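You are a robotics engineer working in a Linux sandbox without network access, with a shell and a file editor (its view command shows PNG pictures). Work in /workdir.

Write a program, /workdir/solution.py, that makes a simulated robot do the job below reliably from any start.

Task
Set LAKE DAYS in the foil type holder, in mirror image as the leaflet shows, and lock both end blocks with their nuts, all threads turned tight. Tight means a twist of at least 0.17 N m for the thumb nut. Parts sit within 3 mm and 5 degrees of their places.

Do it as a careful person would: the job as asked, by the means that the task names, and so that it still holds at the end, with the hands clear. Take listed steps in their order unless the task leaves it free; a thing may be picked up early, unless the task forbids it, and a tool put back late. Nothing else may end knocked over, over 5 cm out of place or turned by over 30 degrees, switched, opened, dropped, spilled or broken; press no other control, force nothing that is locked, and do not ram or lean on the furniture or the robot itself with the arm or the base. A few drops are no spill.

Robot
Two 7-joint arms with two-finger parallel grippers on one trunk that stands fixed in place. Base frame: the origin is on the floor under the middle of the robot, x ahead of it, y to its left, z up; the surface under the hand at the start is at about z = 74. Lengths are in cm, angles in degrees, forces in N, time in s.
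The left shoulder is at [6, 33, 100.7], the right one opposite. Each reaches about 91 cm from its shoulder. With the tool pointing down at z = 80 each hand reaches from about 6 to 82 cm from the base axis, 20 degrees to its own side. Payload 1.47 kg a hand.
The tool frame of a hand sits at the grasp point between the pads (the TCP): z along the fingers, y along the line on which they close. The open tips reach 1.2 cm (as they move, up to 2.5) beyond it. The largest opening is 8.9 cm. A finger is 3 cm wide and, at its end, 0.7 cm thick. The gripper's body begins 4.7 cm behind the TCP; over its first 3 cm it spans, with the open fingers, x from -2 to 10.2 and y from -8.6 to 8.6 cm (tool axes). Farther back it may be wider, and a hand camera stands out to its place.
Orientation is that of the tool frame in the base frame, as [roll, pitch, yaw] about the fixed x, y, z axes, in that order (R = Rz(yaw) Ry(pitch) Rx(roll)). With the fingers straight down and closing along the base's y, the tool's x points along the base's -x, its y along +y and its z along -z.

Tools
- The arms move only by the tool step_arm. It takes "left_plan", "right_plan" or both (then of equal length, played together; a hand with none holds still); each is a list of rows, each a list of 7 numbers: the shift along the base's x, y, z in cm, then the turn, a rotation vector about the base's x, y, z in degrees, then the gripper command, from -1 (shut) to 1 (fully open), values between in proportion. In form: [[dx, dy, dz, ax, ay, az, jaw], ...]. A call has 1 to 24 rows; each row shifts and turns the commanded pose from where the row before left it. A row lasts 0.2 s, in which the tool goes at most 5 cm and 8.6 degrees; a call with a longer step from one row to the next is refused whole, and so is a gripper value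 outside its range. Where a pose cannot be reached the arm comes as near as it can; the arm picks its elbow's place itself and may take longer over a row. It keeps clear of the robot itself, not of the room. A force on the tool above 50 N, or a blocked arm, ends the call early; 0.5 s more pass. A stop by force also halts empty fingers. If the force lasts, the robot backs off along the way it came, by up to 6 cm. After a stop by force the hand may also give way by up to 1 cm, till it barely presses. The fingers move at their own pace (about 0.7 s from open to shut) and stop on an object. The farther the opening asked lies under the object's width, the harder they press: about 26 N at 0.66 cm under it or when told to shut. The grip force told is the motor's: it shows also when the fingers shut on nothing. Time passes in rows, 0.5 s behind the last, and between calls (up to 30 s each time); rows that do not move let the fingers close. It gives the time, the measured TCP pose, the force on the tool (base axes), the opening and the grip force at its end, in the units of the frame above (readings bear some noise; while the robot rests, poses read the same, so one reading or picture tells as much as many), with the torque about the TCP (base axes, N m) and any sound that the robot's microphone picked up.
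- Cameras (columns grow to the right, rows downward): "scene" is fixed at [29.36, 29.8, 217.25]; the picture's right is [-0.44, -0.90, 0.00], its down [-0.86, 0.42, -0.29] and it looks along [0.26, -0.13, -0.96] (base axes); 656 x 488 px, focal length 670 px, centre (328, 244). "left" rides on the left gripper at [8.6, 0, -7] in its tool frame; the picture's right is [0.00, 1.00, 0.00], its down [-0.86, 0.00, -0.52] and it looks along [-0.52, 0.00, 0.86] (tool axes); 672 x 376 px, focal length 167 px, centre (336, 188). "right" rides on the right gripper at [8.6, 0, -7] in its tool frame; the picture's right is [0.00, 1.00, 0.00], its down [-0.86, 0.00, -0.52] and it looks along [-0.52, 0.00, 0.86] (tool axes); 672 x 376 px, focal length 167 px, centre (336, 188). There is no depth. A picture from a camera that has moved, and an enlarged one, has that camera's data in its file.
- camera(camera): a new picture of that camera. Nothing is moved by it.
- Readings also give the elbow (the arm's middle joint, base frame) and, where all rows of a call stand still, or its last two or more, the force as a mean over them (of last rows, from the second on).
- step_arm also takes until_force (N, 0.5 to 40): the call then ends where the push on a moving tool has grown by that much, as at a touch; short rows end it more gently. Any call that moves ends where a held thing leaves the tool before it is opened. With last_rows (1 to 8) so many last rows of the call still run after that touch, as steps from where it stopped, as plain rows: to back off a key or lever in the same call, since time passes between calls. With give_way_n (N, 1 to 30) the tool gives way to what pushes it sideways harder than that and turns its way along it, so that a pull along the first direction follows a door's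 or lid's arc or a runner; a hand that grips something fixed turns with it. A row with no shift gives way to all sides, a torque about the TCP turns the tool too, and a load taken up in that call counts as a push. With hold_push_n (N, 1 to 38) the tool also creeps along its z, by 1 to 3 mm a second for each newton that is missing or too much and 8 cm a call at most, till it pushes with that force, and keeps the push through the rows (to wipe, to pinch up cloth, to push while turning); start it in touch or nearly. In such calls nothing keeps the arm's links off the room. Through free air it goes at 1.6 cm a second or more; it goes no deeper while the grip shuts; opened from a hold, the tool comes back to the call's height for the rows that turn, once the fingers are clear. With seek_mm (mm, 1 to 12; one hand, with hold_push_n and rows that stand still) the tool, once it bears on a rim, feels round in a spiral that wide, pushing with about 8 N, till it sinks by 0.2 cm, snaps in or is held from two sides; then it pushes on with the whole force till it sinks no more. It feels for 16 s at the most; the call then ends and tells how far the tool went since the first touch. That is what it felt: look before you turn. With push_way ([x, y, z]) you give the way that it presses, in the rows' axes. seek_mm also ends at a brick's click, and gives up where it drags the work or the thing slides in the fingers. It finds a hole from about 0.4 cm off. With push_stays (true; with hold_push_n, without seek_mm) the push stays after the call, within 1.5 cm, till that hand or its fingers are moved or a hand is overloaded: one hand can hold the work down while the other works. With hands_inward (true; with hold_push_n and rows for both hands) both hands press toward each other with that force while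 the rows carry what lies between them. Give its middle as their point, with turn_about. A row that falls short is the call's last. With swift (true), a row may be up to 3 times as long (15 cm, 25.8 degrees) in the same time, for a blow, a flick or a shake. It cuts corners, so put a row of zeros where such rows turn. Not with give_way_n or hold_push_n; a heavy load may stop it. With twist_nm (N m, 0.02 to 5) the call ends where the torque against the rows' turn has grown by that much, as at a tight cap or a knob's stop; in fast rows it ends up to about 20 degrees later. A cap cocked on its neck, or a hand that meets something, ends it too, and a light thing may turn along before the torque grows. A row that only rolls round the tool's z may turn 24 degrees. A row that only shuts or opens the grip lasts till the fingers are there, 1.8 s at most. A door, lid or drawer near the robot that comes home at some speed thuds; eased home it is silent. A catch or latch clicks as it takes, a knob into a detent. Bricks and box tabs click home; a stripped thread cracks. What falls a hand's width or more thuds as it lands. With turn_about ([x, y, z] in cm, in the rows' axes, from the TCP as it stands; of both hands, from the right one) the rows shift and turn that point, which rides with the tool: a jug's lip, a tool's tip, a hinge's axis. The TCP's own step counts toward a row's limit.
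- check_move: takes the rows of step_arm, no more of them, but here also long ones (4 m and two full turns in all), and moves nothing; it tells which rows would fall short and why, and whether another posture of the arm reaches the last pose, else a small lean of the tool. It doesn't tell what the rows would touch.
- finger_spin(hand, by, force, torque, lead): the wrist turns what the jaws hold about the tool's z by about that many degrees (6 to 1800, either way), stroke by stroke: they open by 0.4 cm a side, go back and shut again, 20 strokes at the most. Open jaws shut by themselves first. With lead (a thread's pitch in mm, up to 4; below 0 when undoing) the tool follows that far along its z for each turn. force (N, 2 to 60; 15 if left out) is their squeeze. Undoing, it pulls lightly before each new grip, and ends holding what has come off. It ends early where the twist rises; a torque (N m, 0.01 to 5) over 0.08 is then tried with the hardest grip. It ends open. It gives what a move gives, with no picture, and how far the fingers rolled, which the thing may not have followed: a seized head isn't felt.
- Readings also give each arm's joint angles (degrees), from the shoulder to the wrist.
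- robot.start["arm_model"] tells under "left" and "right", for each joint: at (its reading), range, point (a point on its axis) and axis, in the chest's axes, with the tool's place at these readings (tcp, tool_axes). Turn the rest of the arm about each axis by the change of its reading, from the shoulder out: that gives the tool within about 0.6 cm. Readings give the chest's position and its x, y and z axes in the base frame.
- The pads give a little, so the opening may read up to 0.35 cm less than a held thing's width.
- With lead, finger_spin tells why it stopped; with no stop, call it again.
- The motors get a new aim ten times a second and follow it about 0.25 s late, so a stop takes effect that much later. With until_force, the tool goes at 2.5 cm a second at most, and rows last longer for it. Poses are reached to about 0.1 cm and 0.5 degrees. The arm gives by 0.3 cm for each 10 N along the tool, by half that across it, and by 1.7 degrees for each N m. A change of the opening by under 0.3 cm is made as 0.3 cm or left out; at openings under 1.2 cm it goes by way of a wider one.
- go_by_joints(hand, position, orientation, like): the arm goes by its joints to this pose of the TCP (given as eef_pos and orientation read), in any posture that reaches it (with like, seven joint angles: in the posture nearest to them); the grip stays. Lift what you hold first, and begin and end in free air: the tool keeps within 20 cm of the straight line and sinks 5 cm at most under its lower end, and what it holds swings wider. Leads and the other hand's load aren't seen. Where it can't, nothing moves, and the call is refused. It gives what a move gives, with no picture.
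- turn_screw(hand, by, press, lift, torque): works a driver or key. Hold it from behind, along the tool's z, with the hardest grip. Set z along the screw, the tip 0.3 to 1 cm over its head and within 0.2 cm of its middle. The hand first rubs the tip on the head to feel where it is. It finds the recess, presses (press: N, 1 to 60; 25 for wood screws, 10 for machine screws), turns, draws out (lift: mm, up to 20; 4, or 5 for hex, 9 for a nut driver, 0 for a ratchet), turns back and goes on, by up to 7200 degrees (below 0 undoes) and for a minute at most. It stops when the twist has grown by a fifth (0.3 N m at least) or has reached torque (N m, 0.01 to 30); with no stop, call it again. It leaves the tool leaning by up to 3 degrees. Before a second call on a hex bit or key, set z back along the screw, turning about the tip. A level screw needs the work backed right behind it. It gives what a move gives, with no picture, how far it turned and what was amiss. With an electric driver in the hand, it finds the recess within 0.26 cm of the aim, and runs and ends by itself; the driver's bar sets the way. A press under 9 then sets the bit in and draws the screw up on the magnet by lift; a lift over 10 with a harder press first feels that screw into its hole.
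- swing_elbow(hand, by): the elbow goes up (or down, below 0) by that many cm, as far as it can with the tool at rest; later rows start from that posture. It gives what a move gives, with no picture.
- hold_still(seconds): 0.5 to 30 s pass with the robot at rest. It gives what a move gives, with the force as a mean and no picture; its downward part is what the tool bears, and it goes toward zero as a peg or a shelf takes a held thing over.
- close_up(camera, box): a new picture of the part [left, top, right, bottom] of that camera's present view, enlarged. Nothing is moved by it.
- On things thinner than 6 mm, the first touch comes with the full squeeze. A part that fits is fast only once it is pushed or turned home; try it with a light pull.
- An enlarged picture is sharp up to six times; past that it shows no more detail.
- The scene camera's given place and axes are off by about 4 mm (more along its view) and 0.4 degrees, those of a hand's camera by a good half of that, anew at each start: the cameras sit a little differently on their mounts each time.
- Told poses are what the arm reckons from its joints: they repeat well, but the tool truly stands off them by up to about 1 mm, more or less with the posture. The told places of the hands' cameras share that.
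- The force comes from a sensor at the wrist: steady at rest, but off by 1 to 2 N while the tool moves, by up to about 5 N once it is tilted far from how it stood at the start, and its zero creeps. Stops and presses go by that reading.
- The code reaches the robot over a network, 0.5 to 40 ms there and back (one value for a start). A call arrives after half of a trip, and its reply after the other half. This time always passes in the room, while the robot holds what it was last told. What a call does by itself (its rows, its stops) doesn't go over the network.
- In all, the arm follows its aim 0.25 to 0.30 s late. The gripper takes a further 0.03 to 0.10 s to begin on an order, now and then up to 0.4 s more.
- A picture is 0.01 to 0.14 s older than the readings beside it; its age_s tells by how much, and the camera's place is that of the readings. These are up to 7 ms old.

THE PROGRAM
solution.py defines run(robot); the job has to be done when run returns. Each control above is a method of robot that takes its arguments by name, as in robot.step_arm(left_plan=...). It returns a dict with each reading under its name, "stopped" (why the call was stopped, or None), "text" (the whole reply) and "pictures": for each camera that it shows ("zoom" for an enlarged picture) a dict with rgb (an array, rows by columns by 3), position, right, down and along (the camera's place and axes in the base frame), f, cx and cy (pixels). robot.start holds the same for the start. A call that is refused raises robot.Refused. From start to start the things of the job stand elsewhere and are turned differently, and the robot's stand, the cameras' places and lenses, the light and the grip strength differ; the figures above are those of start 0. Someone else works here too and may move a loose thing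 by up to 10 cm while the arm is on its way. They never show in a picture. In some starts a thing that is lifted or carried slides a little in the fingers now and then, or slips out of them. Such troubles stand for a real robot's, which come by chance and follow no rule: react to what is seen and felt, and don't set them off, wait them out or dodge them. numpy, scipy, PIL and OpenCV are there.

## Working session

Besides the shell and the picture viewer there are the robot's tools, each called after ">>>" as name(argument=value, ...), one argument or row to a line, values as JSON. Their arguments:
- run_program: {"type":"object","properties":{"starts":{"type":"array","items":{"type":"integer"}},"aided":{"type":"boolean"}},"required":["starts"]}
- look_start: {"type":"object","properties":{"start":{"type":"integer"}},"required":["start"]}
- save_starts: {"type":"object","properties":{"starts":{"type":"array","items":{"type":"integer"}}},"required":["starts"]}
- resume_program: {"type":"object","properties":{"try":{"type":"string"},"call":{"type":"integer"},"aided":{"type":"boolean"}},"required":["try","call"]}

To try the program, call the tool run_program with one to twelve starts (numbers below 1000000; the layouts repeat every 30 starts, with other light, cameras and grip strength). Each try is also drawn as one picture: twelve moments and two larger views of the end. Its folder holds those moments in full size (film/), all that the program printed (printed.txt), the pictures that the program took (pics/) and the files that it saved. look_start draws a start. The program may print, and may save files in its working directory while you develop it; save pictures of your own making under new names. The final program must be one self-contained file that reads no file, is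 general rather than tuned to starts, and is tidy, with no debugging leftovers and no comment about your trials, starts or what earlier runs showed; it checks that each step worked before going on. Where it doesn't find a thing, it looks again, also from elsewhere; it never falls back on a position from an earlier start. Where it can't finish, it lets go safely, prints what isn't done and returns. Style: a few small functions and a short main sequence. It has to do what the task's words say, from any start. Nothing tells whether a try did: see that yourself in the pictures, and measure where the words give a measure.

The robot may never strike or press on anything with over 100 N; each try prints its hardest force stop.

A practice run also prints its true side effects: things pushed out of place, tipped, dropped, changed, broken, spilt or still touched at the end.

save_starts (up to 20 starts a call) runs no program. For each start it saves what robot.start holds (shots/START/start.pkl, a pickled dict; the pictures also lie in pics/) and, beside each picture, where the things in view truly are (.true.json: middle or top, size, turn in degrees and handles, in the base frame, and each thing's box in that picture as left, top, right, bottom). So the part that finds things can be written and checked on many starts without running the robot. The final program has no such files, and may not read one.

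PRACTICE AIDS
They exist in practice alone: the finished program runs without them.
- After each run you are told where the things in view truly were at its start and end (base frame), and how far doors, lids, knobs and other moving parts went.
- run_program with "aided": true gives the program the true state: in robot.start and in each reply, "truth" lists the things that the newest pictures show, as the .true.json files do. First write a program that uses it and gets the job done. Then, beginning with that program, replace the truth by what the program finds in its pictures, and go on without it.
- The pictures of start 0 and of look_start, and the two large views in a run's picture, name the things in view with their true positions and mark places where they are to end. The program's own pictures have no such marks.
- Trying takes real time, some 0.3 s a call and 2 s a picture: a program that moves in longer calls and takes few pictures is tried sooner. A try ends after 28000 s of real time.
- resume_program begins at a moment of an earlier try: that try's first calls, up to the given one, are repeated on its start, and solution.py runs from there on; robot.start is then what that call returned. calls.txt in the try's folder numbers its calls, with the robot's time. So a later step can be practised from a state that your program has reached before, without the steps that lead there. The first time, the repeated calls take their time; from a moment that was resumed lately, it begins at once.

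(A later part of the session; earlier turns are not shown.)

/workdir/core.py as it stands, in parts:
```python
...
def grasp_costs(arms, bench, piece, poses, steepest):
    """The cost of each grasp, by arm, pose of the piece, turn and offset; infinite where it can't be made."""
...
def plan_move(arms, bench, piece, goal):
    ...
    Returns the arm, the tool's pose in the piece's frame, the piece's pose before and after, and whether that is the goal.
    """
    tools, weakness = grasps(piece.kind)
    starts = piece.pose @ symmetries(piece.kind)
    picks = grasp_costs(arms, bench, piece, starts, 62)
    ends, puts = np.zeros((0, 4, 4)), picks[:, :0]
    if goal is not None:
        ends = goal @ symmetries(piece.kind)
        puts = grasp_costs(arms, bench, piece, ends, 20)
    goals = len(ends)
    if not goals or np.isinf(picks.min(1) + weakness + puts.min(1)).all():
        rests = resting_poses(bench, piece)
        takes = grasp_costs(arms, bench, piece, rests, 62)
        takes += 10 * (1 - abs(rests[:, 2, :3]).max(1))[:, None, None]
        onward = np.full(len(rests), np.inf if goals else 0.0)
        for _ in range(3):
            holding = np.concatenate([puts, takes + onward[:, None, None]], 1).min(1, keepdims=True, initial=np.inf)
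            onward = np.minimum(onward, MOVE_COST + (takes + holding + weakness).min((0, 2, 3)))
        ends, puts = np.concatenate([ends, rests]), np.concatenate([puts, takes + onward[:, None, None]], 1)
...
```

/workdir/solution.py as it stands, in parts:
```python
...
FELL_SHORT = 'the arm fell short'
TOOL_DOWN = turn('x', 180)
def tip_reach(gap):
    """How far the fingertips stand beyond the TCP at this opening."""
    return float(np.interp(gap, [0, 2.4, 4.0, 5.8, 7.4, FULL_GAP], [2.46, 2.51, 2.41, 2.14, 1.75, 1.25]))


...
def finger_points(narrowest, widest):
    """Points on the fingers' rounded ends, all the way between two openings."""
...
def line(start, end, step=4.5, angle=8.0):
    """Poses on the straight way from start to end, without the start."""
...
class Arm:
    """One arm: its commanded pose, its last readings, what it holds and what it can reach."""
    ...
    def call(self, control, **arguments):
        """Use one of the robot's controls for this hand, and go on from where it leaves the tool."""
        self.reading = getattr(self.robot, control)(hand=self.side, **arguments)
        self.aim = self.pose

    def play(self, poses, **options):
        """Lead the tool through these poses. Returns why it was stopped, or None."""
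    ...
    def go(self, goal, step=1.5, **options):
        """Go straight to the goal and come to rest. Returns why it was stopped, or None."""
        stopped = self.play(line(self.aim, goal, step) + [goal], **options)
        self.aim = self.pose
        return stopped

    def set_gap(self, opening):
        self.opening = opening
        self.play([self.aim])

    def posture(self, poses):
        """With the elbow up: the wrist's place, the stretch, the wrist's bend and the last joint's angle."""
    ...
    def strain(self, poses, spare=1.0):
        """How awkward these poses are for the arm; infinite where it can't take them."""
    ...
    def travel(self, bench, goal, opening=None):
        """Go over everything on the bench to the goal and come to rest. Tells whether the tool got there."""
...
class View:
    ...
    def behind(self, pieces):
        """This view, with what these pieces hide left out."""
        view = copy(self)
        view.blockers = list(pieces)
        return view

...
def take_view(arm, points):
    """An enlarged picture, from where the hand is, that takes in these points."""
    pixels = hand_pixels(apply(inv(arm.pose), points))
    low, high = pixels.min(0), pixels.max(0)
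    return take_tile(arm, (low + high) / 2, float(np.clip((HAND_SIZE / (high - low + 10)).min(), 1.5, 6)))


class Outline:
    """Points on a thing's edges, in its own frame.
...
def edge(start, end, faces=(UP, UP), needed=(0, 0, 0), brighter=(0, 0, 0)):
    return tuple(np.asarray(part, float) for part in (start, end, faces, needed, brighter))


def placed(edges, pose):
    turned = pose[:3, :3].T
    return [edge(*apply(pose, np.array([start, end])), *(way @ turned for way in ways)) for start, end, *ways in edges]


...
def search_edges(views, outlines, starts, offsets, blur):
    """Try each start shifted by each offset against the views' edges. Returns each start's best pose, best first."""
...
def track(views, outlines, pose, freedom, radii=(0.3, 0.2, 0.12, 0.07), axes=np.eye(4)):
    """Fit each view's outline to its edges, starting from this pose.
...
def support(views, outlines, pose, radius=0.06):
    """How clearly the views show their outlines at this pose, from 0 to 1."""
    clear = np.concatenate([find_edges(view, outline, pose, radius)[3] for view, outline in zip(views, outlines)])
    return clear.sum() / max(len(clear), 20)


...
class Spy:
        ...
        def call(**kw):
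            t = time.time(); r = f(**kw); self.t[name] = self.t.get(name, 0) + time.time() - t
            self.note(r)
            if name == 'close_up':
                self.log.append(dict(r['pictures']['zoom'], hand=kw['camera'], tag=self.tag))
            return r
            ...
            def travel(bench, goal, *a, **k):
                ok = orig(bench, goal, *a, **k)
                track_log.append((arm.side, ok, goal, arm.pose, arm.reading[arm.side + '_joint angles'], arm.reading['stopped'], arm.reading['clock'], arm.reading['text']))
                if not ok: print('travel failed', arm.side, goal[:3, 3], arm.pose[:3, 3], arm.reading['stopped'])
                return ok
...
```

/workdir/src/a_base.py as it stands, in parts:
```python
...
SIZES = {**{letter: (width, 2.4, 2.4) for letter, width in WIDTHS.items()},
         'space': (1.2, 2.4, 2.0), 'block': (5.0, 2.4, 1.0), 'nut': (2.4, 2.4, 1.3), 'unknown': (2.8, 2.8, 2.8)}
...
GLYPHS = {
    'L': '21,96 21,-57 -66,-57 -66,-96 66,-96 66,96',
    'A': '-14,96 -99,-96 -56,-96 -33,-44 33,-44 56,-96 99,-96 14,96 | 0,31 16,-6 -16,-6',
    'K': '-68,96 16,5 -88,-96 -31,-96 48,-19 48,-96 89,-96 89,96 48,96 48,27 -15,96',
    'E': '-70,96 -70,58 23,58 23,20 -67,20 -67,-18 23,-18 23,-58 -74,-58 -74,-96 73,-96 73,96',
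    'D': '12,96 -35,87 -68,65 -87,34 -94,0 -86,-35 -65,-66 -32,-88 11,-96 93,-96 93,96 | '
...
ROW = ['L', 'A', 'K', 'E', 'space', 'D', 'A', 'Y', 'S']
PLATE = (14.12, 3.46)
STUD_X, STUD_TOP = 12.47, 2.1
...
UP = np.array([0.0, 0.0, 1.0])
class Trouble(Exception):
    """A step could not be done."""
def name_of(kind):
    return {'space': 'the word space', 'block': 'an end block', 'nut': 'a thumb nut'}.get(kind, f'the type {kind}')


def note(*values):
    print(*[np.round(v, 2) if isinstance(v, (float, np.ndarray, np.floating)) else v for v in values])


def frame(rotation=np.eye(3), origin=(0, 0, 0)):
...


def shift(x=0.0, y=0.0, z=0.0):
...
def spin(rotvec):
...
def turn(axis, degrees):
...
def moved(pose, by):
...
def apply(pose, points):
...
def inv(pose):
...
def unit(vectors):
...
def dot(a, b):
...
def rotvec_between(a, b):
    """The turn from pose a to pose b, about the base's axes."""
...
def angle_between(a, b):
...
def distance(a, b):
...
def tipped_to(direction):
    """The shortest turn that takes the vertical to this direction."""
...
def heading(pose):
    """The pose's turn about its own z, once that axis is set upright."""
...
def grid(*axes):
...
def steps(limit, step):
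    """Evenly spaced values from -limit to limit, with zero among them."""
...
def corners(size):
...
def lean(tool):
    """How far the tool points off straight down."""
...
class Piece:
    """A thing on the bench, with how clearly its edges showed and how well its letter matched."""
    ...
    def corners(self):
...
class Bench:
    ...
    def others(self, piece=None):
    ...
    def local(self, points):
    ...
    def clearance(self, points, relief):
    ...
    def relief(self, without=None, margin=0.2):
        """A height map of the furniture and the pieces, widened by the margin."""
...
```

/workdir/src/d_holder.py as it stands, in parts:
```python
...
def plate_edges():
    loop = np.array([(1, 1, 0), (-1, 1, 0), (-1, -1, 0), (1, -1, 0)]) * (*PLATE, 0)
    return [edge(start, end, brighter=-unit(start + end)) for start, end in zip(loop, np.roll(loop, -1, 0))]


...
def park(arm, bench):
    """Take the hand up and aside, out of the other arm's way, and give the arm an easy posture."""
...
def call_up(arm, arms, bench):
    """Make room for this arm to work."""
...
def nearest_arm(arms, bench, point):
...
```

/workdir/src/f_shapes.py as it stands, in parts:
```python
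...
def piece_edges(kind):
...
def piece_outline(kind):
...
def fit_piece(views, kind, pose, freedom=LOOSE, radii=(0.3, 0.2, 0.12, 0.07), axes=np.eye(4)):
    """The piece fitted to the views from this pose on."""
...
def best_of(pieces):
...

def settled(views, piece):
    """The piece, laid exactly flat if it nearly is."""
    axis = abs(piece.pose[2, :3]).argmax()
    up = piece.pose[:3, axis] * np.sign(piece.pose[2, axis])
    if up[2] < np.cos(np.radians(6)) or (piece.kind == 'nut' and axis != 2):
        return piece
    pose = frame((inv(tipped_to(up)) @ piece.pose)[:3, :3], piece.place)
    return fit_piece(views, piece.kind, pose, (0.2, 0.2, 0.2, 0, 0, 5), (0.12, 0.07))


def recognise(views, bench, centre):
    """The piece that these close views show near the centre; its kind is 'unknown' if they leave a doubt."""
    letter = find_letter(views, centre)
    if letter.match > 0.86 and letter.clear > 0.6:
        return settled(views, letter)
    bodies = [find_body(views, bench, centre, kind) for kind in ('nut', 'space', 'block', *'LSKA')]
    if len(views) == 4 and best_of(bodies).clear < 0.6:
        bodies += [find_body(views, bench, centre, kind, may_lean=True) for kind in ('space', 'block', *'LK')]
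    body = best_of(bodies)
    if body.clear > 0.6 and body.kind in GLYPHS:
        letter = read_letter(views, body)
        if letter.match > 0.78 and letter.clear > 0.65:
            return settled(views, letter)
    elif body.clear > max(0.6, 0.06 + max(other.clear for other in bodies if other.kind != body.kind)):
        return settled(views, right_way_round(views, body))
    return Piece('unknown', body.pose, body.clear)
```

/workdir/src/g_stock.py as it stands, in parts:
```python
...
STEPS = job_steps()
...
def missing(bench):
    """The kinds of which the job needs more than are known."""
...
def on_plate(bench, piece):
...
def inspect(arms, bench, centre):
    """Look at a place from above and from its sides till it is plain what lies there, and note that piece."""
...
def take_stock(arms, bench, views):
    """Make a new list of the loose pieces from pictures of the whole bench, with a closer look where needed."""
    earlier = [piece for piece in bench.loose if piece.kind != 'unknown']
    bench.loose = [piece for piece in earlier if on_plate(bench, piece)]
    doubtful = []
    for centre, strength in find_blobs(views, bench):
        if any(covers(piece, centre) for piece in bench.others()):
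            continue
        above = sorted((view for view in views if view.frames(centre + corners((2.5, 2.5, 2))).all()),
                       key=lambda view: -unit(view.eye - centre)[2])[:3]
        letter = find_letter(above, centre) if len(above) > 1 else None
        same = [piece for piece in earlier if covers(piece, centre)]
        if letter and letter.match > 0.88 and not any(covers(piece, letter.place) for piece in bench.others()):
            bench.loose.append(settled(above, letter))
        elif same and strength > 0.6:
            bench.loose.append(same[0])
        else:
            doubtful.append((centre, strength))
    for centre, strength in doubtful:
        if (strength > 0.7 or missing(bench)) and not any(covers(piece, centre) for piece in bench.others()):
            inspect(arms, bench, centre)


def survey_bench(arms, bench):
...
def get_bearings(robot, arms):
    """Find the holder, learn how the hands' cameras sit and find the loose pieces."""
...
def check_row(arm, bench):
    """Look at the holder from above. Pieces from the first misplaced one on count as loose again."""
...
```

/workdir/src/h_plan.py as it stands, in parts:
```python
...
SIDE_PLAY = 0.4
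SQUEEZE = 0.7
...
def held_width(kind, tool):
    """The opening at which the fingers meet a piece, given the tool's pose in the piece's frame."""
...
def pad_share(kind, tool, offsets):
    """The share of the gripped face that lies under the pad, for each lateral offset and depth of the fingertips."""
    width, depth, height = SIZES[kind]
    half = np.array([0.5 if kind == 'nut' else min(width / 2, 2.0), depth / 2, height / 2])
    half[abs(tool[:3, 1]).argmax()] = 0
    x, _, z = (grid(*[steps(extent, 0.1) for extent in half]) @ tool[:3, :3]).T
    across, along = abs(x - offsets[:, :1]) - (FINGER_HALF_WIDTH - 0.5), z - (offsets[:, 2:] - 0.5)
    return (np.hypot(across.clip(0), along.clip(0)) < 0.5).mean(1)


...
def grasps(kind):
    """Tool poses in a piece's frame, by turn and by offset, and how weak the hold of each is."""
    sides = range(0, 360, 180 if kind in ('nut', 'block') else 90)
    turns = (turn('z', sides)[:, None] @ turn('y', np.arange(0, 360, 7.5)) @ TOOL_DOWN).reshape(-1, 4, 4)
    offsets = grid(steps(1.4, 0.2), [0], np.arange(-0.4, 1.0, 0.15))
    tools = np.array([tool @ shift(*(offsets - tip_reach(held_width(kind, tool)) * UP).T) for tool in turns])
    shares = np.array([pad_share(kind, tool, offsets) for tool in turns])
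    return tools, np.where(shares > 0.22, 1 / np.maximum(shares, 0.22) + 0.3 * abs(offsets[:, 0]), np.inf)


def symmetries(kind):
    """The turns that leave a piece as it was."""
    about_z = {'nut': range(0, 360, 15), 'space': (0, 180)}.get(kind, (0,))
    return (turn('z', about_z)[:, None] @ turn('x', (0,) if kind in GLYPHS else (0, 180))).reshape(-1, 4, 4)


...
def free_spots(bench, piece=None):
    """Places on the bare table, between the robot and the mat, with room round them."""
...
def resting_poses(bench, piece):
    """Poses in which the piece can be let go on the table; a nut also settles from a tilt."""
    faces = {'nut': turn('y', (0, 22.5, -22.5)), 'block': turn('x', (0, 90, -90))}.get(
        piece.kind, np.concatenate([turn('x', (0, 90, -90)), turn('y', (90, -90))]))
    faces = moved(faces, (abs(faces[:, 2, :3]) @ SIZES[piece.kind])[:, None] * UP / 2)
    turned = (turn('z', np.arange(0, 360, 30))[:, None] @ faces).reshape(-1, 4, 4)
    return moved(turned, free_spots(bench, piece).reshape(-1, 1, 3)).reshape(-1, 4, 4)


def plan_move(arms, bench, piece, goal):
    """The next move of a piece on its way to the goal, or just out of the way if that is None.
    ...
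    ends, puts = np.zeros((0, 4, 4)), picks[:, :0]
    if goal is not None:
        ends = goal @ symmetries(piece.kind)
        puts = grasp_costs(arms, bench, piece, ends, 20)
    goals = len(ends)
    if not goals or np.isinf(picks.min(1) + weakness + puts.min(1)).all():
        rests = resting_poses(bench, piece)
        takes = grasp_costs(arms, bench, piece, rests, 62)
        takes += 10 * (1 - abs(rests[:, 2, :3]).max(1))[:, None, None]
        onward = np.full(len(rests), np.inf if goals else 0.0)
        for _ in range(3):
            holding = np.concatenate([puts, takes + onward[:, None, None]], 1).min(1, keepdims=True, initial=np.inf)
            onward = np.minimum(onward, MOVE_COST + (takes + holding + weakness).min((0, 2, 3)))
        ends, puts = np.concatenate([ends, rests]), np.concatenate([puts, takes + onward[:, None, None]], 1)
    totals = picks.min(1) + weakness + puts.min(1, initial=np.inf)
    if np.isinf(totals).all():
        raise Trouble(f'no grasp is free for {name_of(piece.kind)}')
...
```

```bash
cd /workdir && python3 - <<'E'
s=open('src/h_plan.py').read()
s=s.replace('''    width, depth, height = SIZES[kind]
    half = np.array([0.5 if kind == 'nut' else min(width / 2, 2.0), depth / 2, height / 2])
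''','''    half = np.minimum(np.array(SIZES[kind]) / 2, (0.5, 0.5, 1.0) if kind == 'nut' else 2.0)
''')
s=s.replace('''    sides = range(0, 360, 180 if kind in ('nut', 'block') else 90)
    turns = (turn('z', sides)[:, None] @ turn('y', np.arange(0, 360, 7.5)) @ TOOL_DOWN).reshape(-1, 4, 4)
''','''    sides = np.concatenate([turn('z', (0, 90, 180, 270)), turn('x', (90, -90))])
    turns = (sides[:, None] @ turn('y', np.arange(0, 360, 7.5)) @ TOOL_DOWN).reshape(-1, 4, 4)
''')
s=s.replace('''    return tools, np.where(shares > 0.22, 1 / np.maximum(shares, 0.22) + 0.3 * abs(offsets[:, 0]), np.inf)
''','''    on_letter = (kind in GLYPHS) * abs(turns[:, 2:3, 1])
    return tools, np.where(shares > 0.22, 1 / np.maximum(shares, 0.22) + 0.3 * abs(offsets[:, 0]) + 4 * on_letter, np.inf)
''')
s=s.replace('''    faces = {'nut': turn('y', (0, 22.5, -22.5)), 'block': turn('x', (0, 90, -90))}.get(
        piece.kind, np.concatenate([turn('x', (0, 90, -90)), turn('y', (90, -90))]))
''','''    about_x, about_y = {'nut': ((0,), (22.5, -22.5, 90)), 'block': ((0, 90, -90), ()),
                        'space': ((0, 90), (15, -15, 90))}.get(piece.kind, ((0, 90, -90), (90, -90)))
    faces = spin([(angle, 0, 0) for angle in about_x] + [(0, angle, 0) for angle in about_y])
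''')
s=s.replace("a nut also settles from a tilt","a nut or space also settles from a tilt")
s=s.replace("takes += 10 * (1 - abs(rests[:, 2, :3]).max(1))[:, None, None]","takes += 2 * (abs(rests[:, 2, :3]).max(1) < 0.99)[:, None, None]")
s=s.replace("range(0, 360, 15), 'space'","range(0, 180, 15), 'space'")
open('src/h_plan.py','w').write(s)
s=open('src/f_shapes.py').read()
old=s[s.index('def settled('):s.index('def recognise(')]
s=s.replace(old,'''def lies_flat(piece):
    upright = abs(piece.pose[2, :3])
    return (upright[2] if piece.kind == 'nut' else upright.max()) > np.cos(np.radians(6))


def settled(views, bench, piece):
    """The piece, laid exactly flat and on the surface under it if it nearly is."""
    if not lies_flat(piece):
        return piece
    axis = abs(piece.pose[2, :3]).argmax()
    up = piece.pose[:3, axis] * np.sign(piece.pose[2, axis])
    pose = frame((inv(tipped_to(up)) @ piece.pose)[:3, :3], piece.place)
    resting = bench.height(piece.place) + SIZES[piece.kind][axis] / 2
    if abs(resting - pose[2, 3]) < 0.3:
        pose[2, 3] = resting
    return fit_piece(views, piece.kind, pose, (0.2, 0.2, 0, 0, 0, 5), (0.15, 0.07))


''')
s=s.replace("settled(views, letter)","settled(views, bench, letter)").replace("settled(views, right_way","settled(views, bench, right_way")
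open('src/f_shapes.py','w').write(s)
s=open('src/g_stock.py').read()
s=s.replace("settled(above, letter)","settled(above, bench, letter)")
open('src/g_stock.py','w').write(s)
s=open('src/d_holder.py').read()
s=s.replace('''    loop = np.array([(1, 1, 0), (-1, 1, 0), (-1, -1, 0), (1, -1, 0)]) * (*PLATE, 0)
    return [edge(start, end, brighter=-unit(start + end))''','''    loop = np.array([(1, 1, 1), (-1, 1, 1), (-1, -1, 1), (1, -1, 1)]) * PLATE_CORNER
    return [edge(start, end, brighter=-unit((start + end) * (1, 1, 0)))''')
open('src/d_holder.py','w').write(s)
s=open('src/a_base.py').read()
s=s.replace("PLATE = (14.12, 3.46)","PLATE_CORNER = (14.12, 3.46, -0.06)")
open('src/a_base.py','w').write(s)
E
grep -n "PLATE" src/*.py
cat > src/i_act.py <<'E'
# ---------------------------------------------------------------- handling the pieces

HOVER = 4.5
NUT_ON_STUD = 2.27
NUT_TORQUE = 0.25


def carry(arm, bench, goal, opening=None):
    if not arm.travel(bench, goal, opening):
        raise Trouble(f'the {arm.side} hand was stopped on its way: {arm.reading["stopped"] or FELL_SHORT}')
    check_grip(arm)


def check_grip(arm):
    """Make sure that the fingers still stand on the piece that they are meant to hold."""
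    if arm.held and not -0.45 < arm.gap - held_width(arm.held.kind, inv(arm.held.pose)) < 0.25:
        raise Trouble(f'{name_of(arm.held.kind)} is not in the fingers as it should be')


def lower(arm, target, beyond=0.3, force=4.0):
    """Go down to the target, and a little beyond, till something is touched. Returns the height left over it."""
    near = moved(target, 0.3 * UP)
    arm.play(line(arm.aim, near, 0.45) + line(near, moved(target, -beyond * UP), 0.1), until_force=force)
    note('  lower', arm.pose[:3, 3] - target[:3, 3], arm.force, arm.gap, bool(arm.reading['stopped']))
    arm.aim = arm.pose
    return arm.pose[2, 3] - target[2, 3]


def way_out(tool):
    """The way up that keeps between the fingers."""
    return unit(UP - tool[2, 1] * tool[:3, 1])


def release(arm):
    """Open the fingers a little and draw them up and away."""
    arm.held = None
    arm.set_gap(arm.gap + 2 * SIDE_PLAY)
    arm.go(moved(arm.aim, 3.0 * way_out(arm.aim)), 1.0)


def look_again(arm, bench, piece):
    """The piece as the hand over it sees it now."""
    view = take_view(arm, piece.place + corners((4.5, 4.5, 3.0))).behind(bench.others(piece))
    tilt = 0 if lies_flat(piece) else 5
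    seen = fit_piece([view], piece.kind, piece.pose, (0.3, 0.3, 0, tilt, tilt, 6))
    note('  again', piece.kind, seen.place - piece.place, angle_between(seen.pose, piece.pose), seen.clear, seen.match)
    faces_camera = piece.kind in GLYPHS and dot(unit(view.eye - seen.place), seen.pose[:3, 2]) > 0.6
    if seen.clear < 0.45 or (faces_camera and seen.match < 0.7) or distance(seen.pose, piece.pose) > 0.6:
        bench.loose.remove(piece)
        raise Trouble(f'{name_of(piece.kind)} is not where it was')
    return seen


def pick_up(arm, bench, piece, grasp):
    """Take the piece with the tool at this pose in its frame."""
    width = held_width(piece.kind, grasp)
    tool = piece.pose @ grasp
    carry(arm, bench, moved(tool, HOVER * way_out(tool)), width + 2 * SIDE_PLAY)
    seen = look_again(arm, bench, piece)
    tool = moved(tool, seen.place - piece.place) if piece.kind == 'nut' else seen.pose @ grasp
    bench.loose.remove(piece)
    arm.play(line(arm.aim, moved(tool, 3.0 * way_out(tool)), 1.0) + line(moved(tool, 3.0 * way_out(tool)), tool, 0.4)
             + [tool], until_force=5.0)
    note('  grasp', arm.pose[:3, 3] - tool[:3, 3], arm.force, bool(arm.reading['stopped']))
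    if distance(arm.pose, tool) > 0.3:
        raise Trouble(f'the fingers met something on their way down to {name_of(piece.kind)}')
    if arm.reading['stopped']:
        arm.go(moved(arm.pose, 0.15 * UP))
    arm.set_gap(width - SQUEEZE)
    arm.held = Piece(piece.kind, inv(arm.pose) @ tool @ inv(grasp))
    note('  grip', width, arm.gap, arm.force)
    check_grip(arm)
    arm.go(moved(arm.aim, 3.0 * UP), 1.0)
    check_grip(arm)


def measure_hold(arm):
    """Find from a picture how the held piece sits between the fingers."""
    kind, tool = arm.held.kind, arm.pose
    pose = tool @ arm.held.pose
    view = take_view(arm, pose[:3, 3] + corners((4.5, 4.5, 4.0)))
    starts = moved(spin(steps(30, 5)[:, None] * tool[:3, 1]) @ frame(pose[:3, :3]), pose[:3, 3])
    offsets = grid(steps(1.2, 0.1), [0], steps(1.2, 0.1)) @ tool[:3, :3].T
    found = search_edges([view], [piece_outline(kind)], starts, offsets, 0.06)[:2]
    fits = [fit_piece([view], kind, start, (0.2, 0.05, 0.2, 0, 5, 0), (0.2, 0.12, 0.07), tool) for start in (pose, *found)]
    seen = fits[0] if fits[0].clear + fits[0].match > best_of(fits).clear + best_of(fits).match - 0.03 else best_of(fits)
    change = inv(tool) @ seen.pose
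    note('  hold', kind, change[:3, 3] - arm.held.place, rotvec_between(arm.held.pose, change), seen.clear, seen.match, arm.gap)
    if seen.clear < 0.4 or (kind in GLYPHS and seen.pose[2, 2] > 0.7 and seen.match < 0.6):
        raise Trouble(f'{name_of(kind)} has shifted in the fingers')
    arm.held.pose = change
    return view


def holder_in_view(arm, bench, near):
    """The holder's pose as this hand's camera sees it from where it is."""
    held = [Piece(arm.held.kind, arm.pose @ arm.held.pose)] if arm.held else []
    view = take_view(arm, near + corners((13, 13, 0))).behind(bench.others() + held)
    edges = plate_edges() + [e for piece in bench.row[-3:]
                             for e in placed(piece_edges(piece.kind), inv(bench.holder) @ piece.pose)]
    holder = track([view], [Outline(edges)], bench.holder, (0.2, 0.2, 0.05, 0, 0, 0.4))
    note('  holder', bench.local(holder[:3, 3]), heading(inv(bench.holder) @ holder), support([view], [Outline(edges)], holder))
    return holder


def put_down(arm, bench, pose):
    """Lower the held piece to this pose on the table and let it go. Returns where it was let go."""
    carry(arm, bench, moved(pose, HOVER * UP) @ inv(arm.held.pose))
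    measure_hold(arm)
    if lower(arm, pose @ inv(arm.held.pose), beyond=0.8) > 0.8:
        bench.loose.append(Piece('unknown', pose))
        raise Trouble(f'something lies where {name_of(arm.held.kind)} was to be put down')
    place = apply(arm.pose, arm.held.place[None])[0]
    release(arm)
    return place


def put_in_holder(arm, bench, goal):
    """Lower the held piece to this pose in the holder's frame; a type comes down a little aside and is slid home."""
    kind = arm.held.kind
    aside = shift(x=-0.25) if kind in ROW else np.eye(4)
    over = shift(z=2.2 if kind == 'nut' else 3.2)
    carry(arm, bench, bench.holder @ over @ aside @ goal @ inv(arm.held.pose))
    for attempt in range(3):
        measure_hold(arm)
        holder = holder_in_view(arm, bench, (bench.holder @ goal)[:3, 3])
        grasp = inv(arm.held.pose)
        width = held_width(kind, grasp)
        fingers = apply(bench.holder @ goal @ grasp, finger_points(width, width + 2 * SIDE_PLAY))
        if bench.clearance(fingers, bench.relief(margin=0.0)) < -0.1 or lean(bench.holder @ goal @ grasp) > 28:
            raise Trouble(f'{name_of(kind)} sits too badly in the fingers to be set')
        arm.go(holder @ over @ aside @ goal @ grasp)
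        height = lower(arm, holder @ aside @ goal @ grasp, force=4.0 + 2 * attempt)
        check_grip(arm)
        if height < 0.3:
            break
        arm.go(holder @ over @ aside @ goal @ grasp)
    else:
        raise Trouble(f'{name_of(kind)} does not go down into its place')
    if kind in ROW:
        slide_home(arm, bench, goal)
    release(arm)


def slide_home(arm, bench, goal):
    """Slide the held type along the rails to its place."""
    view = measure_hold(arm)
    holder = holder_in_view(arm, bench, (bench.holder @ goal)[:3, 3])
    eye, place = apply(inv(holder), np.array([view.eye, (arm.pose @ arm.held.pose)[:3, 3]]))
    x = place[0] + (eye - place)[0] * (goal[2, 3] - place[2]) / (eye - place)[2]
    note('  slide', place - goal[:3, 3], goal[0, 3] - x)
    arm.go(moved(arm.aim, np.clip(goal[0, 3] - x, -0.6, 0.6) * holder[:3, 0]), 0.08, until_force=5.0)
    note('  slid', arm.force, bool(arm.reading['stopped']))


def locate_nut(arm, bench, nut, tool):
    """The nut on its stud, measured from two sides, ending with the hand over it as the tool is turned."""
    views = []
    for roll in (70 if arm.posture(tool)[3] < 0 else -70, 0):
        carry(arm, bench, moved(tool, HOVER * UP) @ turn('z', roll), SIZES['nut'][0] + 2 * SIDE_PLAY)
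        views.append(take_view(arm, nut.place + corners((4.5, 4.5, 3.0))).behind(bench.others(nut)))
    start = search_edges(views, [piece_outline('nut')] * 2, [nut.pose], grid(steps(0.4, 0.1), steps(0.4, 0.1), steps(0.9, 0.1)), 0.06)
    seen = fit_piece(views, 'nut', start[0], (0.2, 0.2, 0.2, 0, 0, 0), (0.15, 0.1, 0.07))
    note('  nut', bench.local(seen.place), seen.clear)
    if seen.clear < 0.45:
        bench.loose.remove(nut)
        raise Trouble('the thumb nut is not on its stud')
    return seen.place


def tighten(arms, bench, nut, goal):
    """Turn the nut that sits on its stud down onto the end block, till it is tight."""
    arm = nearest_arm(arms, bench, nut.place)
    gripping = shift(z=tip_reach(SIZES['nut'][0]) - 0.35)
    tools = moved(gripping @ turn('z', steps(180, 10)) @ TOOL_DOWN, nut.place)
    tool = tools[arm.strain(tools, 0.0).argmin()]
    place = locate_nut(arm, bench, nut, tool)
    if lower(arm, moved(tool, place - nut.place), beyond=0.0) > 0.3:
        raise Trouble('the fingers met something on their way down to the thumb nut')
    seat = (bench.holder @ goal)[2, 3]
    for _ in range(3):
        arm.call('finger_spin', by=1440, lead=1.0, torque=NUT_TORQUE)
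        note('  spin', arm.reading['stopped'], arm.pose[:3, 3] - tool[:3, 3], arm.force, arm.gap)
        if arm.reading['stopped']:
            break
    is_tight = 'torque asked' in (arm.reading['stopped'] or '')
    arm.opening = arm.gap
    arm.go(moved(arm.aim, 3.0 * UP), 1.0)
    nut.pose = moved(nut.pose, locate_nut(arm, bench, nut, tool) - nut.place)
    if not is_tight or nut.place[2] > seat + 0.3:
        raise Trouble('the thumb nut is not tight on its end block')
    return arm


def let_go(arm, bench):
    """After a mishap: lay down whatever the hand still holds, and take the hand up."""
    if arm.held and arm.gap > arm.opening + 0.2:
        arm.go(moved(arm.aim, 3.0 * UP), 1.0)
        places = moved(turn('z', steps(180, 15)) @ TOOL_DOWN, free_spots(bench).reshape(-1, 1, 3) + 6 * UP).reshape(-1, 4, 4)
        for place in places[np.argsort(arm.strain(places))[:3]]:
            if arm.travel(bench, moved(place, 3.0 * UP)):
                break
        lower(arm, moved(arm.aim, (bench.height(arm.aim[:3, 3]) + tip_reach(arm.gap) - arm.aim[2, 3]) * UP))
    release(arm)


E
cat > src/z_main.py <<'E'
# ---------------------------------------------------------------- the job

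def choose(bench, kind):
    """Of the loose pieces of this kind: one that is on the holder already, else the one farthest to the right."""
    pieces = [piece for piece in bench.loose if piece.kind == kind]
    if not pieces:
        raise Trouble(f'{name_of(kind)} is not to be seen')
    return max(pieces, key=lambda piece: (on_plate(bench, piece), bench.local(piece.place)[0]))


def move(arms, bench, piece, goal):
    """Move the piece once: into the holder, or to the table for another grasp. Returns the arm that set it, if any."""
    arm, grasp, piece.pose, end, is_goal = plan_move(arms, bench, piece, None if goal is None else bench.holder @ goal)
    note('MOVE', piece.kind, arm.side, is_goal, bench.local(piece.place), lean(piece.pose @ grasp), lean(end @ grasp), arm.reading['clock'])
    pick_up(call_up(arm, arms, bench), bench, piece, grasp)
    if is_goal:
        put_in_holder(arm, bench, inv(bench.holder) @ end)
        return arm
    inspect(arms, bench, put_down(arm, bench, end))
    return None


def advance(arms, bench):
    """Do the next thing that the leaflet's next step needs."""
    kind, goal = STEPS[len(bench.row)]
    piece = choose(bench, kind)
    strays = [other for other in bench.loose if other is not piece and other.kind != 'unknown' and on_plate(bench, other)]
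    if strays:
        move(arms, bench, min(strays, key=lambda stray: bench.local(stray.place)[0]), None)
        return
    if kind == 'nut':
        on_stud = moved(goal, (NUT_ON_STUD - goal[2, 3]) * UP)
        if np.hypot(*(bench.local(piece.place) - goal[:3, 3])[:2]) > 0.4:
            if move(arms, bench, piece, on_stud):
                bench.loose.append(Piece(kind, bench.holder @ on_stud))
            return
        arm = tighten(arms, bench, piece, goal)
        bench.loose.remove(piece)
    else:
        arm = move(arms, bench, piece, goal)
    if arm:
        bench.row.append(Piece(kind, bench.holder @ goal))
        if not check_row(arm, bench):
            raise Trouble('a piece in the holder is out of its place')


def recover(arms, bench):
    """After a mishap, find out anew where everything is."""
    check_row(nearest_arm(arms, bench, bench.holder[:3, 3]), bench)
    take_stock(arms, bench, survey_bench(arms, bench))


def do_job(arms, bench):
    mishaps, is_lost = 0, False
    for _ in range(70):
        if len(bench.row) == len(STEPS) or mishaps > 12:
            return
        try:
            if is_lost:
                recover(arms, bench)
            is_lost = False
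            advance(arms, bench)
        except Trouble as trouble:
            print(f'Trying again: {trouble}.')
            mishaps, is_lost = mishaps + 1, True
            for arm in arms:
                if not arm.parked:
                    let_go(arm, bench)


def run(robot):
    arms = [Arm(robot, side) for side in ('left', 'right')]
    try:
        bench = get_bearings(robot, arms)
    except Trouble as trouble:
        print(f'Nothing is done: {trouble}.')
        return
    note('STOCK', [(piece.kind, round(piece.clear, 2)) for piece in bench.loose], missing(bench))
    do_job(arms, bench)
    for arm in arms:
        park(arm, bench)
    left_over = [name_of(kind) for kind, _ in STEPS[len(bench.row):]]
    print('Not done: ' + ', '.join(left_over) if left_over else 'LAKE DAYS is set and both nuts are tight.')
E
./mk.sh; (python3 tmp/t_plan.py 0 > tmp/o0 2>&1 & python3 tmp/t_plan.py 1 > tmp/o1 2>&1; wait); cat tmp/o0 tmp/o1 | grep -E "^(17|27|11|10|2) |Error|line"; python3 -m pyflakes solution.py 2>&1 | head
```

```text
src/a_base.py:41:PLATE_CORNER = (14.12, 3.46, -0.06)
src/d_holder.py:37:    loop = np.array([(1, 1, 1), (-1, 1, 1), (-1, -1, 1), (1, -1, 1)]) * PLATE_CORNER
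2 11s block:r0/0w2.0 | nut:l32/15w2.4 | L:l8/8w2.2 | A:r29/8w2.8 | K:l0/0w2.9 | E:r0/0w2.8 | space:l0/0w3.3 | D:l0/0w2.6 | A:none| Y:r8/8w2.2 | S:r15/15w1.6 l0/0w2.8 | block:l0/0w2.0 | nut:r0/0w1.6 
17 34s block:r8/8w1.8 r0/0w2.0 | nut:r15/15w1.9 | L:l15/15w1.6 r0/0w2.3 | A:r0/0w2.6 | K:l15/15w3.0 | E:r23/23w1.6 r0/0w2.8 | space:r8/8w1.8 l22/52w2.5 r15/0w3.5 | D:r0/0w2.6 | A:l0/0w2.6 | Y:r0/0w2.7 | S:l52/38w2.1 l0/0w2.8 | block:l8/8w1.8 l0/0w2.0 | nut:l0/0w1.4 
10 19s block:r0/0w2.0 | nut:r0/0w1.4 | L:r0/0w2.1 | A:l52/38w2.4 r0/0w2.6 | K:l0/0w2.9 | E:r0/0w2.8 | space:l0/0w3.3 | D:l0/0w2.6 | A:l0/0w2.6 | Y:l0/0w2.7 | S:r0/0w2.8 | block:l0/0w2.0 | nut:r38/30w1.4 l23/0w1.4 
27 16s block:r15/15w4.4 | nut:r0/0w1.4 | L:l0/0w2.1 | A:r0/0w2.6 | K:l0/0w2.9 | E:r8/8w3.1 | space:r0/0w3.5 | D:r32/8w2.8 | A:l0/0w3.3 | Y:l0/0w2.7 | S:r0/0w1.5 r52/38w2.5 l0/0w2.8 | block:l8/8w1.8 l0/0w2.0 | nut:l0/0w1.4 
11 25s block:r15/15w4.4 | nut:r0/0w1.4 | L:r53/38w2.1 r0/0w2.3 | A:r52/38w2.4 r0/0w2.6 | K:l8/8w2.9 | E:r0/0w2.8 | space:r0/0w3.5 | D:l15/15w1.5 r52/38w2.4 l0/0w2.6 | A:l0/0w2.6 | Y:r0/0w2.7 | S:r8/8w3.1 | block:l8/8w1.8 l0/0w2.0 | nut:l0/0w1.5 
python3.13: No module named pyflakes
```

```bash
cd /workdir && python3 - <<'E'
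s=open('src/h_plan.py').read()
s=s.replace('''        puts = grasp_costs(arms, bench, piece, ends, 20)
''','''        puts = grasp_costs(arms, bench, piece, ends, 20)
        puts[:, :, abs(tools[:, 0, 1, 1]) < 0.5] = np.inf
''')
open('src/h_plan.py','w').write(s)
E
cat > mk.sh <<'E'
#!/bin/bash
# usage: mk.sh [debug file appended]  -> solution.py
cd /workdir; cat src/*.py $1 > solution.py
cat src/*.py > core.py
python3 -c "import ast;ast.parse(open('solution.py').read())"
E
cat > tmp/dbg.py <<'E'


import pickle, time, traceback
LIMIT_STEPS, LIMIT_MISHAPS, LIMIT_REAL = 13, 2, 1500
_out = []
_S = {}


def note(*values):
    s = ' '.join(str(np.round(v, 2)) if isinstance(v, (float, np.ndarray, np.floating)) else str(v) for v in values)
    _out.append(f"[{_S['spy'].clock:.0f}s c{_S['spy'].n} p{len(_S['spy'].log)}] " + s)


class Spy:
    def __init__(self, robot):
        self._r = robot; self.start = robot.start; self.log = []; self.clock = 0; self.n = 0; self.calls = []
    def __getattr__(self, name):
        f = getattr(self._r, name)
        if not callable(f) or name == 'Refused': return f
        def call(**kw):
            r = f(**kw); self.n += 1; self.clock = r.get('clock', self.clock)
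            if name == 'close_up':
                arm = [a for a in _S['arms'] if a.side == kw['camera']][0]
                b = _S.get('bench')
                pic = dict(r['pictures']['zoom'])
                pic['rgb'] = cv2.imencode('.jpg', pic['rgb'], [1, 97])[1]
                self.log.append(dict(pic, hand=arm.side, gap=arm.gap, tool=arm.pose, held=arm.held and (arm.held.kind, arm.held.pose.copy()),
                                     bench=b and (b.holder, [(p.kind, p.pose.copy()) for p in b.row], [(p.kind, p.pose.copy()) for p in b.loose])))
            else:
                self.calls.append((self.n, name, {k: v for k, v in r.items() if k not in ('pictures',)}, kw))
                if r.get('stopped') and 'until_force' not in kw or 'out of reach' in r['text']: note('   STOP', name, r.get('stopped') or r['text'][:300])
            return r
        return call


class Halt(BaseException):
    pass


def run(robot):
    np.set_printoptions(suppress=True, precision=2, linewidth=200)
    t0 = time.time()
    spy = _S['spy'] = Spy(robot)
    arms = _S['arms'] = [Arm(spy, side) for side in ('left', 'right')]
    g = globals(); adv, go, mishaps = advance, let_go, []
    def advance2(arms, bench):
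        if len(bench.row) >= LIMIT_STEPS or time.time() - t0 > LIMIT_REAL or len(mishaps) > LIMIT_MISHAPS: raise Halt()
        try: adv(arms, bench)
        except Trouble as e:
            mishaps.append(f'{spy.clock:.0f}s {e}'); note('TROUBLE', e); raise
    g['advance'] = advance2
    bench = None
    try:
        bench = _S['bench'] = get_bearings(spy, arms)
        note('HOLDER', bench.holder[:3, 3], heading(bench.holder))
        note('STOCK', ' '.join(f'{p.kind}:{p.clear:.2f}' for p in bench.loose), dict(missing(bench)))
        do_job(arms, bench)
    except Halt:
        pass
    except Exception:
        print(traceback.format_exc())
    try:
        for arm in arms: park(arm, bench)
    except Exception:
        print(traceback.format_exc()[-300:])
    open('log.txt', 'w').write('\n'.join(_out) + '\n')
    pickle.dump(dict(log=spy.log, calls=spy.calls, mounts={a.side: a.mount_error for a in arms}), open('data.pkl', 'wb'))
    print('set', bench and len(bench.row), 'sim', round(spy.clock), 'real', round(time.time() - t0), 'pics', len(spy.log))
E
sed -i 's/^LIMIT_STEPS.*/LIMIT_STEPS, LIMIT_MISHAPS, LIMIT_REAL = 5, 1, 900/' tmp/dbg.py; ./mk.sh tmp/dbg.py
```

```text
(no output)
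```

>>> run_program(
  starts=[5,11,10,17],
)

```text
start 5: the program ran to its end; ended at 155 s after 79 calls; force stops 0; side effects: none; picture: runs/012_start5/film.png
truly, at the start (base frame, cm): letter l type middle [56.3, 27.2, 76.8], turned 61.0 degrees; letter a type middle [74.7, -31.6, 76.4], turned -75.0 degrees; letter k type middle [50.6, 32.7, 76.4], turned 68.0 degrees; letter e type middle [50.6, -16.4, 76.4], turned -123.0 degrees; word space middle [58.8, -26.8, 76.6], turned -21.0 degrees; letter d type middle [51.9, 1.0, 76.4], turned 43.0 degrees; letter a type middle [45.9, 6.2, 75.2], turned 128.0 degrees; letter y type middle [59.9, -45.7, 76.4], turned -107.0 degrees; letter s type middle [47.2, -35.9, 75.2], turned 135.0 degrees; end block middle [72.5, -38.4, 76.5], turned -90.0 degrees; end block middle [72.5, 27.6, 76.5], turned -90.0 degrees; thumb nut middle [54.4, -45.3, 75.8], turned -21.0 degrees; thumb nut middle [77.3, -1.0, 75.8], turned 83.0 degrees; type holder middle [65.2, -6.5, 77.0], turned -90.0 degrees; letter r type middle [55.8, -39.8, 76.8], turned -90.0 degrees; letter n type middle [55.8, 21.0, 76.8], turned -90.0 degrees
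truly, at the end (base frame, cm): letter l type middle [56.3, 27.2, 76.8], turned 61.0 degrees; letter a type middle [74.7, -31.6, 76.4], turned -75.0 degrees; letter k type middle [50.6, 32.7, 76.4], turned 68.0 degrees; letter e type middle [50.6, -16.4, 76.4], turned -123.0 degrees; word space middle [58.8, -26.8, 76.6], turned -21.0 degrees; letter d type middle [51.9, 1.0, 76.4], turned 43.0 degrees; letter a type middle [45.9, 6.2, 75.2], turned 128.0 degrees; letter y type middle [59.9, -45.7, 76.4], turned -107.0 degrees; letter s type middle [47.2, -35.9, 75.2], turned 135.0 degrees; end block middle [72.5, -38.4, 76.5], turned -90.0 degrees; end block middle [72.5, 27.6, 76.5], turned -90.0 degrees; thumb nut middle [54.4, -45.3, 75.8], turned -21.0 degrees; thumb nut middle [77.3, -1.0, 75.8], turned 83.0 degrees; letter r type middle [55.8, -39.8, 76.8], turned -90.0 degrees; letter n type middle [55.8, 21.0, 76.8], turned -90.0 degrees
Traceback (most recent call last):
  File "solution.py", line 1662, in run
    do_job(arms, bench)
    ~~~~~~^^^^^^^^^^^^^
  File "solution.py", line 1584, in do_job
    advance(arms, bench)
    ~~~~~~~^^^^^^^^^^^^^
  File "solution.py", line 1653, in advance2
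    try: adv(arms, bench)
         ~~~^^^^^^^^^^^^^
  File "solution.py", line 1562, in advance
    arm = move(arms, bench, piece, goal)
  File "solution.py", line 1537, in move
    pick_up(call_up(arm, arms, bench), bench, piece, grasp)
    ~~~~~~~^^^^^^^^^^^^^^^^^^^^^^^^^^^^^^^^^^^^^^^^^^^^^^^^
  File "solution.py", line 1380, in pick_up
    note('  grasp', arm.pose[:3, 3] - tool[:3, 3], arm.force, bool(arm.reading['stopped']))
                                                   ^^^^^^^^^
AttributeError: 'Arm' object has no attribute 'force'

set 0 sim 155 real 237 pics 39

start 11: the program ran to its end; ended at 190 s after 86 calls; force stops 0; side effects: none; picture: runs/012_start11/film.png
truly, at the start (base frame, cm): letter l type middle [51.8, 28.1, 75.2], turned -87.0 degrees; letter a type middle [51.4, 10.8, 75.1], turned -7.0 degrees; letter k type middle [58.3, 38.3, 76.4], turned 103.0 degrees; letter e type middle [64.7, -42.8, 76.4], turned -24.0 degrees; word space middle [75.2, -22.3, 76.2], turned 104.0 degrees; letter d type middle [71.2, 44.1, 75.1], turned 174.0 degrees; letter a type middle [58.5, 20.7, 76.8], turned -180.0 degrees; letter y type middle [68.3, -31.0, 76.8], turned 20.0 degrees; letter s type middle [69.2, -36.1, 76.8], turned 66.0 degrees; end block middle [77.5, -33.4, 76.5], turned -90.0 degrees; end block middle [77.5, 32.6, 76.5], turned -90.0 degrees; thumb nut middle [54.5, -5.7, 75.8], turned 172.0 degrees; thumb nut middle [73.2, 30.9, 75.8], turned -6.0 degrees; letter n type middle [60.8, 26.0, 76.8], turned -90.0 degrees; letter f type middle [67.2, 20.2, 76.8], turned -90.0 degrees; type holder middle [70.2, -1.5, 77.0], turned -90.0 degrees
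truly, at the end (base frame, cm): letter l type middle [51.8, 28.1, 75.2], turned -87.0 degrees; letter a type middle [51.4, 10.8, 75.1], turned -7.0 degrees; letter k type middle [58.3, 38.3, 76.4], turned 103.0 degrees; letter e type middle [64.7, -42.8, 76.4], turned -24.0 degrees; word space middle [75.2, -22.3, 76.2], turned 104.0 degrees; letter d type middle [71.2, 44.1, 75.1], turned 174.0 degrees; letter a type middle [58.5, 20.7, 76.8], turned -180.0 degrees; letter y type middle [68.3, -31.0, 76.8], turned 20.0 degrees; letter s type middle [69.2, -36.1, 76.8], turned 66.0 degrees; end block middle [77.5, -33.4, 76.5], turned -90.0 degrees; end block middle [77.5, 32.6, 76.5], turned -90.0 degrees; thumb nut middle [54.5, -5.7, 75.8], turned 172.0 degrees; thumb nut middle [73.2, 30.9, 75.8], turned -6.0 degrees; letter r type middle [60.8, -34.8, 76.8], turned -90.0 degrees; letter n type middle [60.8, 26.0, 76.8], turned -90.0 degrees
Traceback (most recent call last):
  File "solution.py", line 1662, in run
    do_job(arms, bench)
    ~~~~~~^^^^^^^^^^^^^
  File "solution.py", line 1584, in do_job
    advance(arms, bench)
    ~~~~~~~^^^^^^^^^^^^^
  File "solution.py", line 1653, in advance2
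    try: adv(arms, bench)
         ~~~^^^^^^^^^^^^^
  File "solution.py", line 1562, in advance
    arm = move(arms, bench, piece, goal)
  File "solution.py", line 1537, in move
    pick_up(call_up(arm, arms, bench), bench, piece, grasp)
    ~~~~~~~^^^^^^^^^^^^^^^^^^^^^^^^^^^^^^^^^^^^^^^^^^^^^^^^
  File "solution.py", line 1380, in pick_up
    note('  grasp', arm.pose[:3, 3] - tool[:3, 3], arm.force, bool(arm.reading['stopped']))
                                                   ^^^^^^^^^
AttributeError: 'Arm' object has no attribute 'force'

set 0 sim 190 real 300 pics 42

start 10: the program ran to its end; ended at 177 s after 89 calls; force stops 0; side effects: none; picture: runs/012_start10/film.png
truly, at the start (base frame, cm): letter l type middle [52.9, 10.5, 76.4], turned 173.0 degrees; letter a type middle [46.6, -13.0, 75.1], turned 169.0 degrees; letter k type middle [68.8, 41.0, 76.4], turned 97.0 degrees; letter e type middle [66.4, -44.1, 76.4], turned -158.0 degrees; word space middle [53.4, -14.1, 76.2], turned -29.0 degrees; letter d type middle [71.8, 22.0, 76.4], turned 115.0 degrees; letter a type middle [56.2, 39.7, 76.4], turned -48.0 degrees; letter y type middle [50.2, -18.2, 76.4], turned -98.0 degrees; letter s type middle [60.5, -41.4, 76.4], turned 76.0 degrees; end block middle [72.5, -33.4, 76.5], turned -90.0 degrees; end block middle [72.5, 32.6, 76.5], turned -90.0 degrees; thumb nut middle [50.4, -2.4, 75.8], turned 66.0 degrees; thumb nut middle [47.2, 14.5, 75.1], turned -90.0 degrees; letter n type middle [55.8, 26.0, 76.8], turned -90.0 degrees; letter r type middle [55.8, -34.8, 76.8], turned -90.0 degrees; letter f type middle [62.2, 20.2, 76.8], turned -90.0 degrees
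truly, at the end (base frame, cm): letter l type middle [52.9, 10.5, 76.4], turned 173.0 degrees; letter a type middle [46.6, -13.0, 75.1], turned 169.0 degrees; letter k type middle [68.8, 41.0, 76.4], turned 97.0 degrees; letter e type middle [66.4, -44.1, 76.4], turned -158.0 degrees; word space middle [53.4, -14.1, 76.2], turned -29.0 degrees; letter d type middle [71.8, 22.0, 76.4], turned 115.0 degrees; letter a type middle [56.2, 39.7, 76.4], turned -48.0 degrees; letter y type middle [50.2, -18.2, 76.4], turned -98.0 degrees; letter s type middle [60.5, -41.4, 76.4], turned 76.0 degrees; end block middle [72.5, -33.4, 76.5], turned -90.0 degrees; end block middle [72.5, 32.6, 76.5], turned -90.0 degrees; thumb nut middle [50.4, -2.4, 75.8], turned 66.0 degrees; thumb nut middle [47.2, 14.5, 75.1], turned -90.0 degrees; letter r type middle [55.8, -34.8, 76.8], turned -90.0 degrees; letter n type middle [55.8, 26.0, 76.8], turned -90.0 degrees
Traceback (most recent call last):
  File "solution.py", line 1662, in run
    do_job(arms, bench)
    ~~~~~~^^^^^^^^^^^^^
  File "solution.py", line 1584, in do_job
    advance(arms, bench)
    ~~~~~~~^^^^^^^^^^^^^
  File "solution.py", line 1653, in advance2
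    try: adv(arms, bench)
         ~~~^^^^^^^^^^^^^
  File "solution.py", line 1562, in advance
    arm = move(arms, bench, piece, goal)
  File "solution.py", line 1537, in move
    pick_up(call_up(arm, arms, bench), bench, piece, grasp)
    ~~~~~~~^^^^^^^^^^^^^^^^^^^^^^^^^^^^^^^^^^^^^^^^^^^^^^^^
  File "solution.py", line 1380, in pick_up
    note('  grasp', arm.pose[:3, 3] - tool[:3, 3], arm.force, bool(arm.reading['stopped']))
                                                   ^^^^^^^^^
AttributeError: 'Arm' object has no attribute 'force'

set 0 sim 177 real 268 pics 43

start 17: the program ran to its end; ended at 158 s after 79 calls; force stops 0; side effects: none; picture: runs/012_start17/film.png
truly, at the start (base frame, cm): letter l type middle [77.2, 34.5, 76.4], turned 104.0 degrees; letter a type middle [55.5, -8.8, 76.4], turned -68.0 degrees; letter k type middle [63.0, 28.0, 76.8], turned -52.0 degrees; letter e type middle [83.1, -41.9, 76.4], turned 57.0 degrees; word space middle [52.4, -31.0, 74.6], turned 4.0 degrees; letter d type middle [57.4, 5.2, 76.4], turned -29.0 degrees; letter a type middle [59.1, 34.9, 76.4], turned 125.0 degrees; letter y type middle [73.4, -45.7, 76.4], turned 177.0 degrees; letter s type middle [50.5, -16.7, 75.2], turned -95.0 degrees; end block middle [77.5, -38.4, 76.5], turned -90.0 degrees; end block middle [77.5, 27.6, 76.5], turned -90.0 degrees; thumb nut middle [80.3, -24.0, 75.8], turned -105.0 degrees; thumb nut middle [54.2, 23.8, 75.8], turned 48.0 degrees; letter n type middle [60.8, 21.0, 76.8], turned -90.0 degrees; type holder middle [70.2, -6.5, 77.0], turned -90.0 degrees; letter f type middle [67.2, 15.2, 76.8], turned -90.0 degrees
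truly, at the end (base frame, cm): letter l type middle [77.2, 34.5, 76.4], turned 104.0 degrees; letter a type middle [55.5, -8.8, 76.4], turned -68.0 degrees; letter k type middle [63.0, 28.0, 76.8], turned -52.0 degrees; letter e type middle [83.1, -41.9, 76.4], turned 57.0 degrees; word space middle [52.4, -31.0, 74.6], turned 4.0 degrees; letter d type middle [57.4, 5.2, 76.4], turned -29.0 degrees; letter a type middle [59.1, 34.9, 76.4], turned 125.0 degrees; letter y type middle [73.4, -45.7, 76.4], turned 177.0 degrees; letter s type middle [50.5, -16.7, 75.2], turned -95.0 degrees; end block middle [77.5, -38.4, 76.5], turned -90.0 degrees; end block middle [77.5, 27.6, 76.5], turned -90.0 degrees; thumb nut middle [80.3, -24.0, 75.8], turned -105.0 degrees; thumb nut middle [54.2, 23.8, 75.8], turned 48.0 degrees; letter r type middle [60.8, -39.8, 76.8], turned -90.0 degrees
Traceback (most recent call last):
  File "solution.py", line 1662, in run
    do_job(arms, bench)
    ~~~~~~^^^^^^^^^^^^^
  File "solution.py", line 1584, in do_job
    advance(arms, bench)
    ~~~~~~~^^^^^^^^^^^^^
  File "solution.py", line 1653, in advance2
    try: adv(arms, bench)
         ~~~^^^^^^^^^^^^^
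  File "solution.py", line 1562, in advance
    arm = move(arms, bench, piece, goal)
  File "solution.py", line 1537, in move
    pick_up(call_up(arm, arms, bench), bench, piece, grasp)
    ~~~~~~~^^^^^^^^^^^^^^^^^^^^^^^^^^^^^^^^^^^^^^^^^^^^^^^^
  File "solution.py", line 1380, in pick_up
    note('  grasp', arm.pose[:3, 3] - tool[:3, 3], arm.force, bool(arm.reading['stopped']))
                                                   ^^^^^^^^^
AttributeError: 'Arm' object has no attribute 'force'

set 0 sim 158 real 250 pics 39
```

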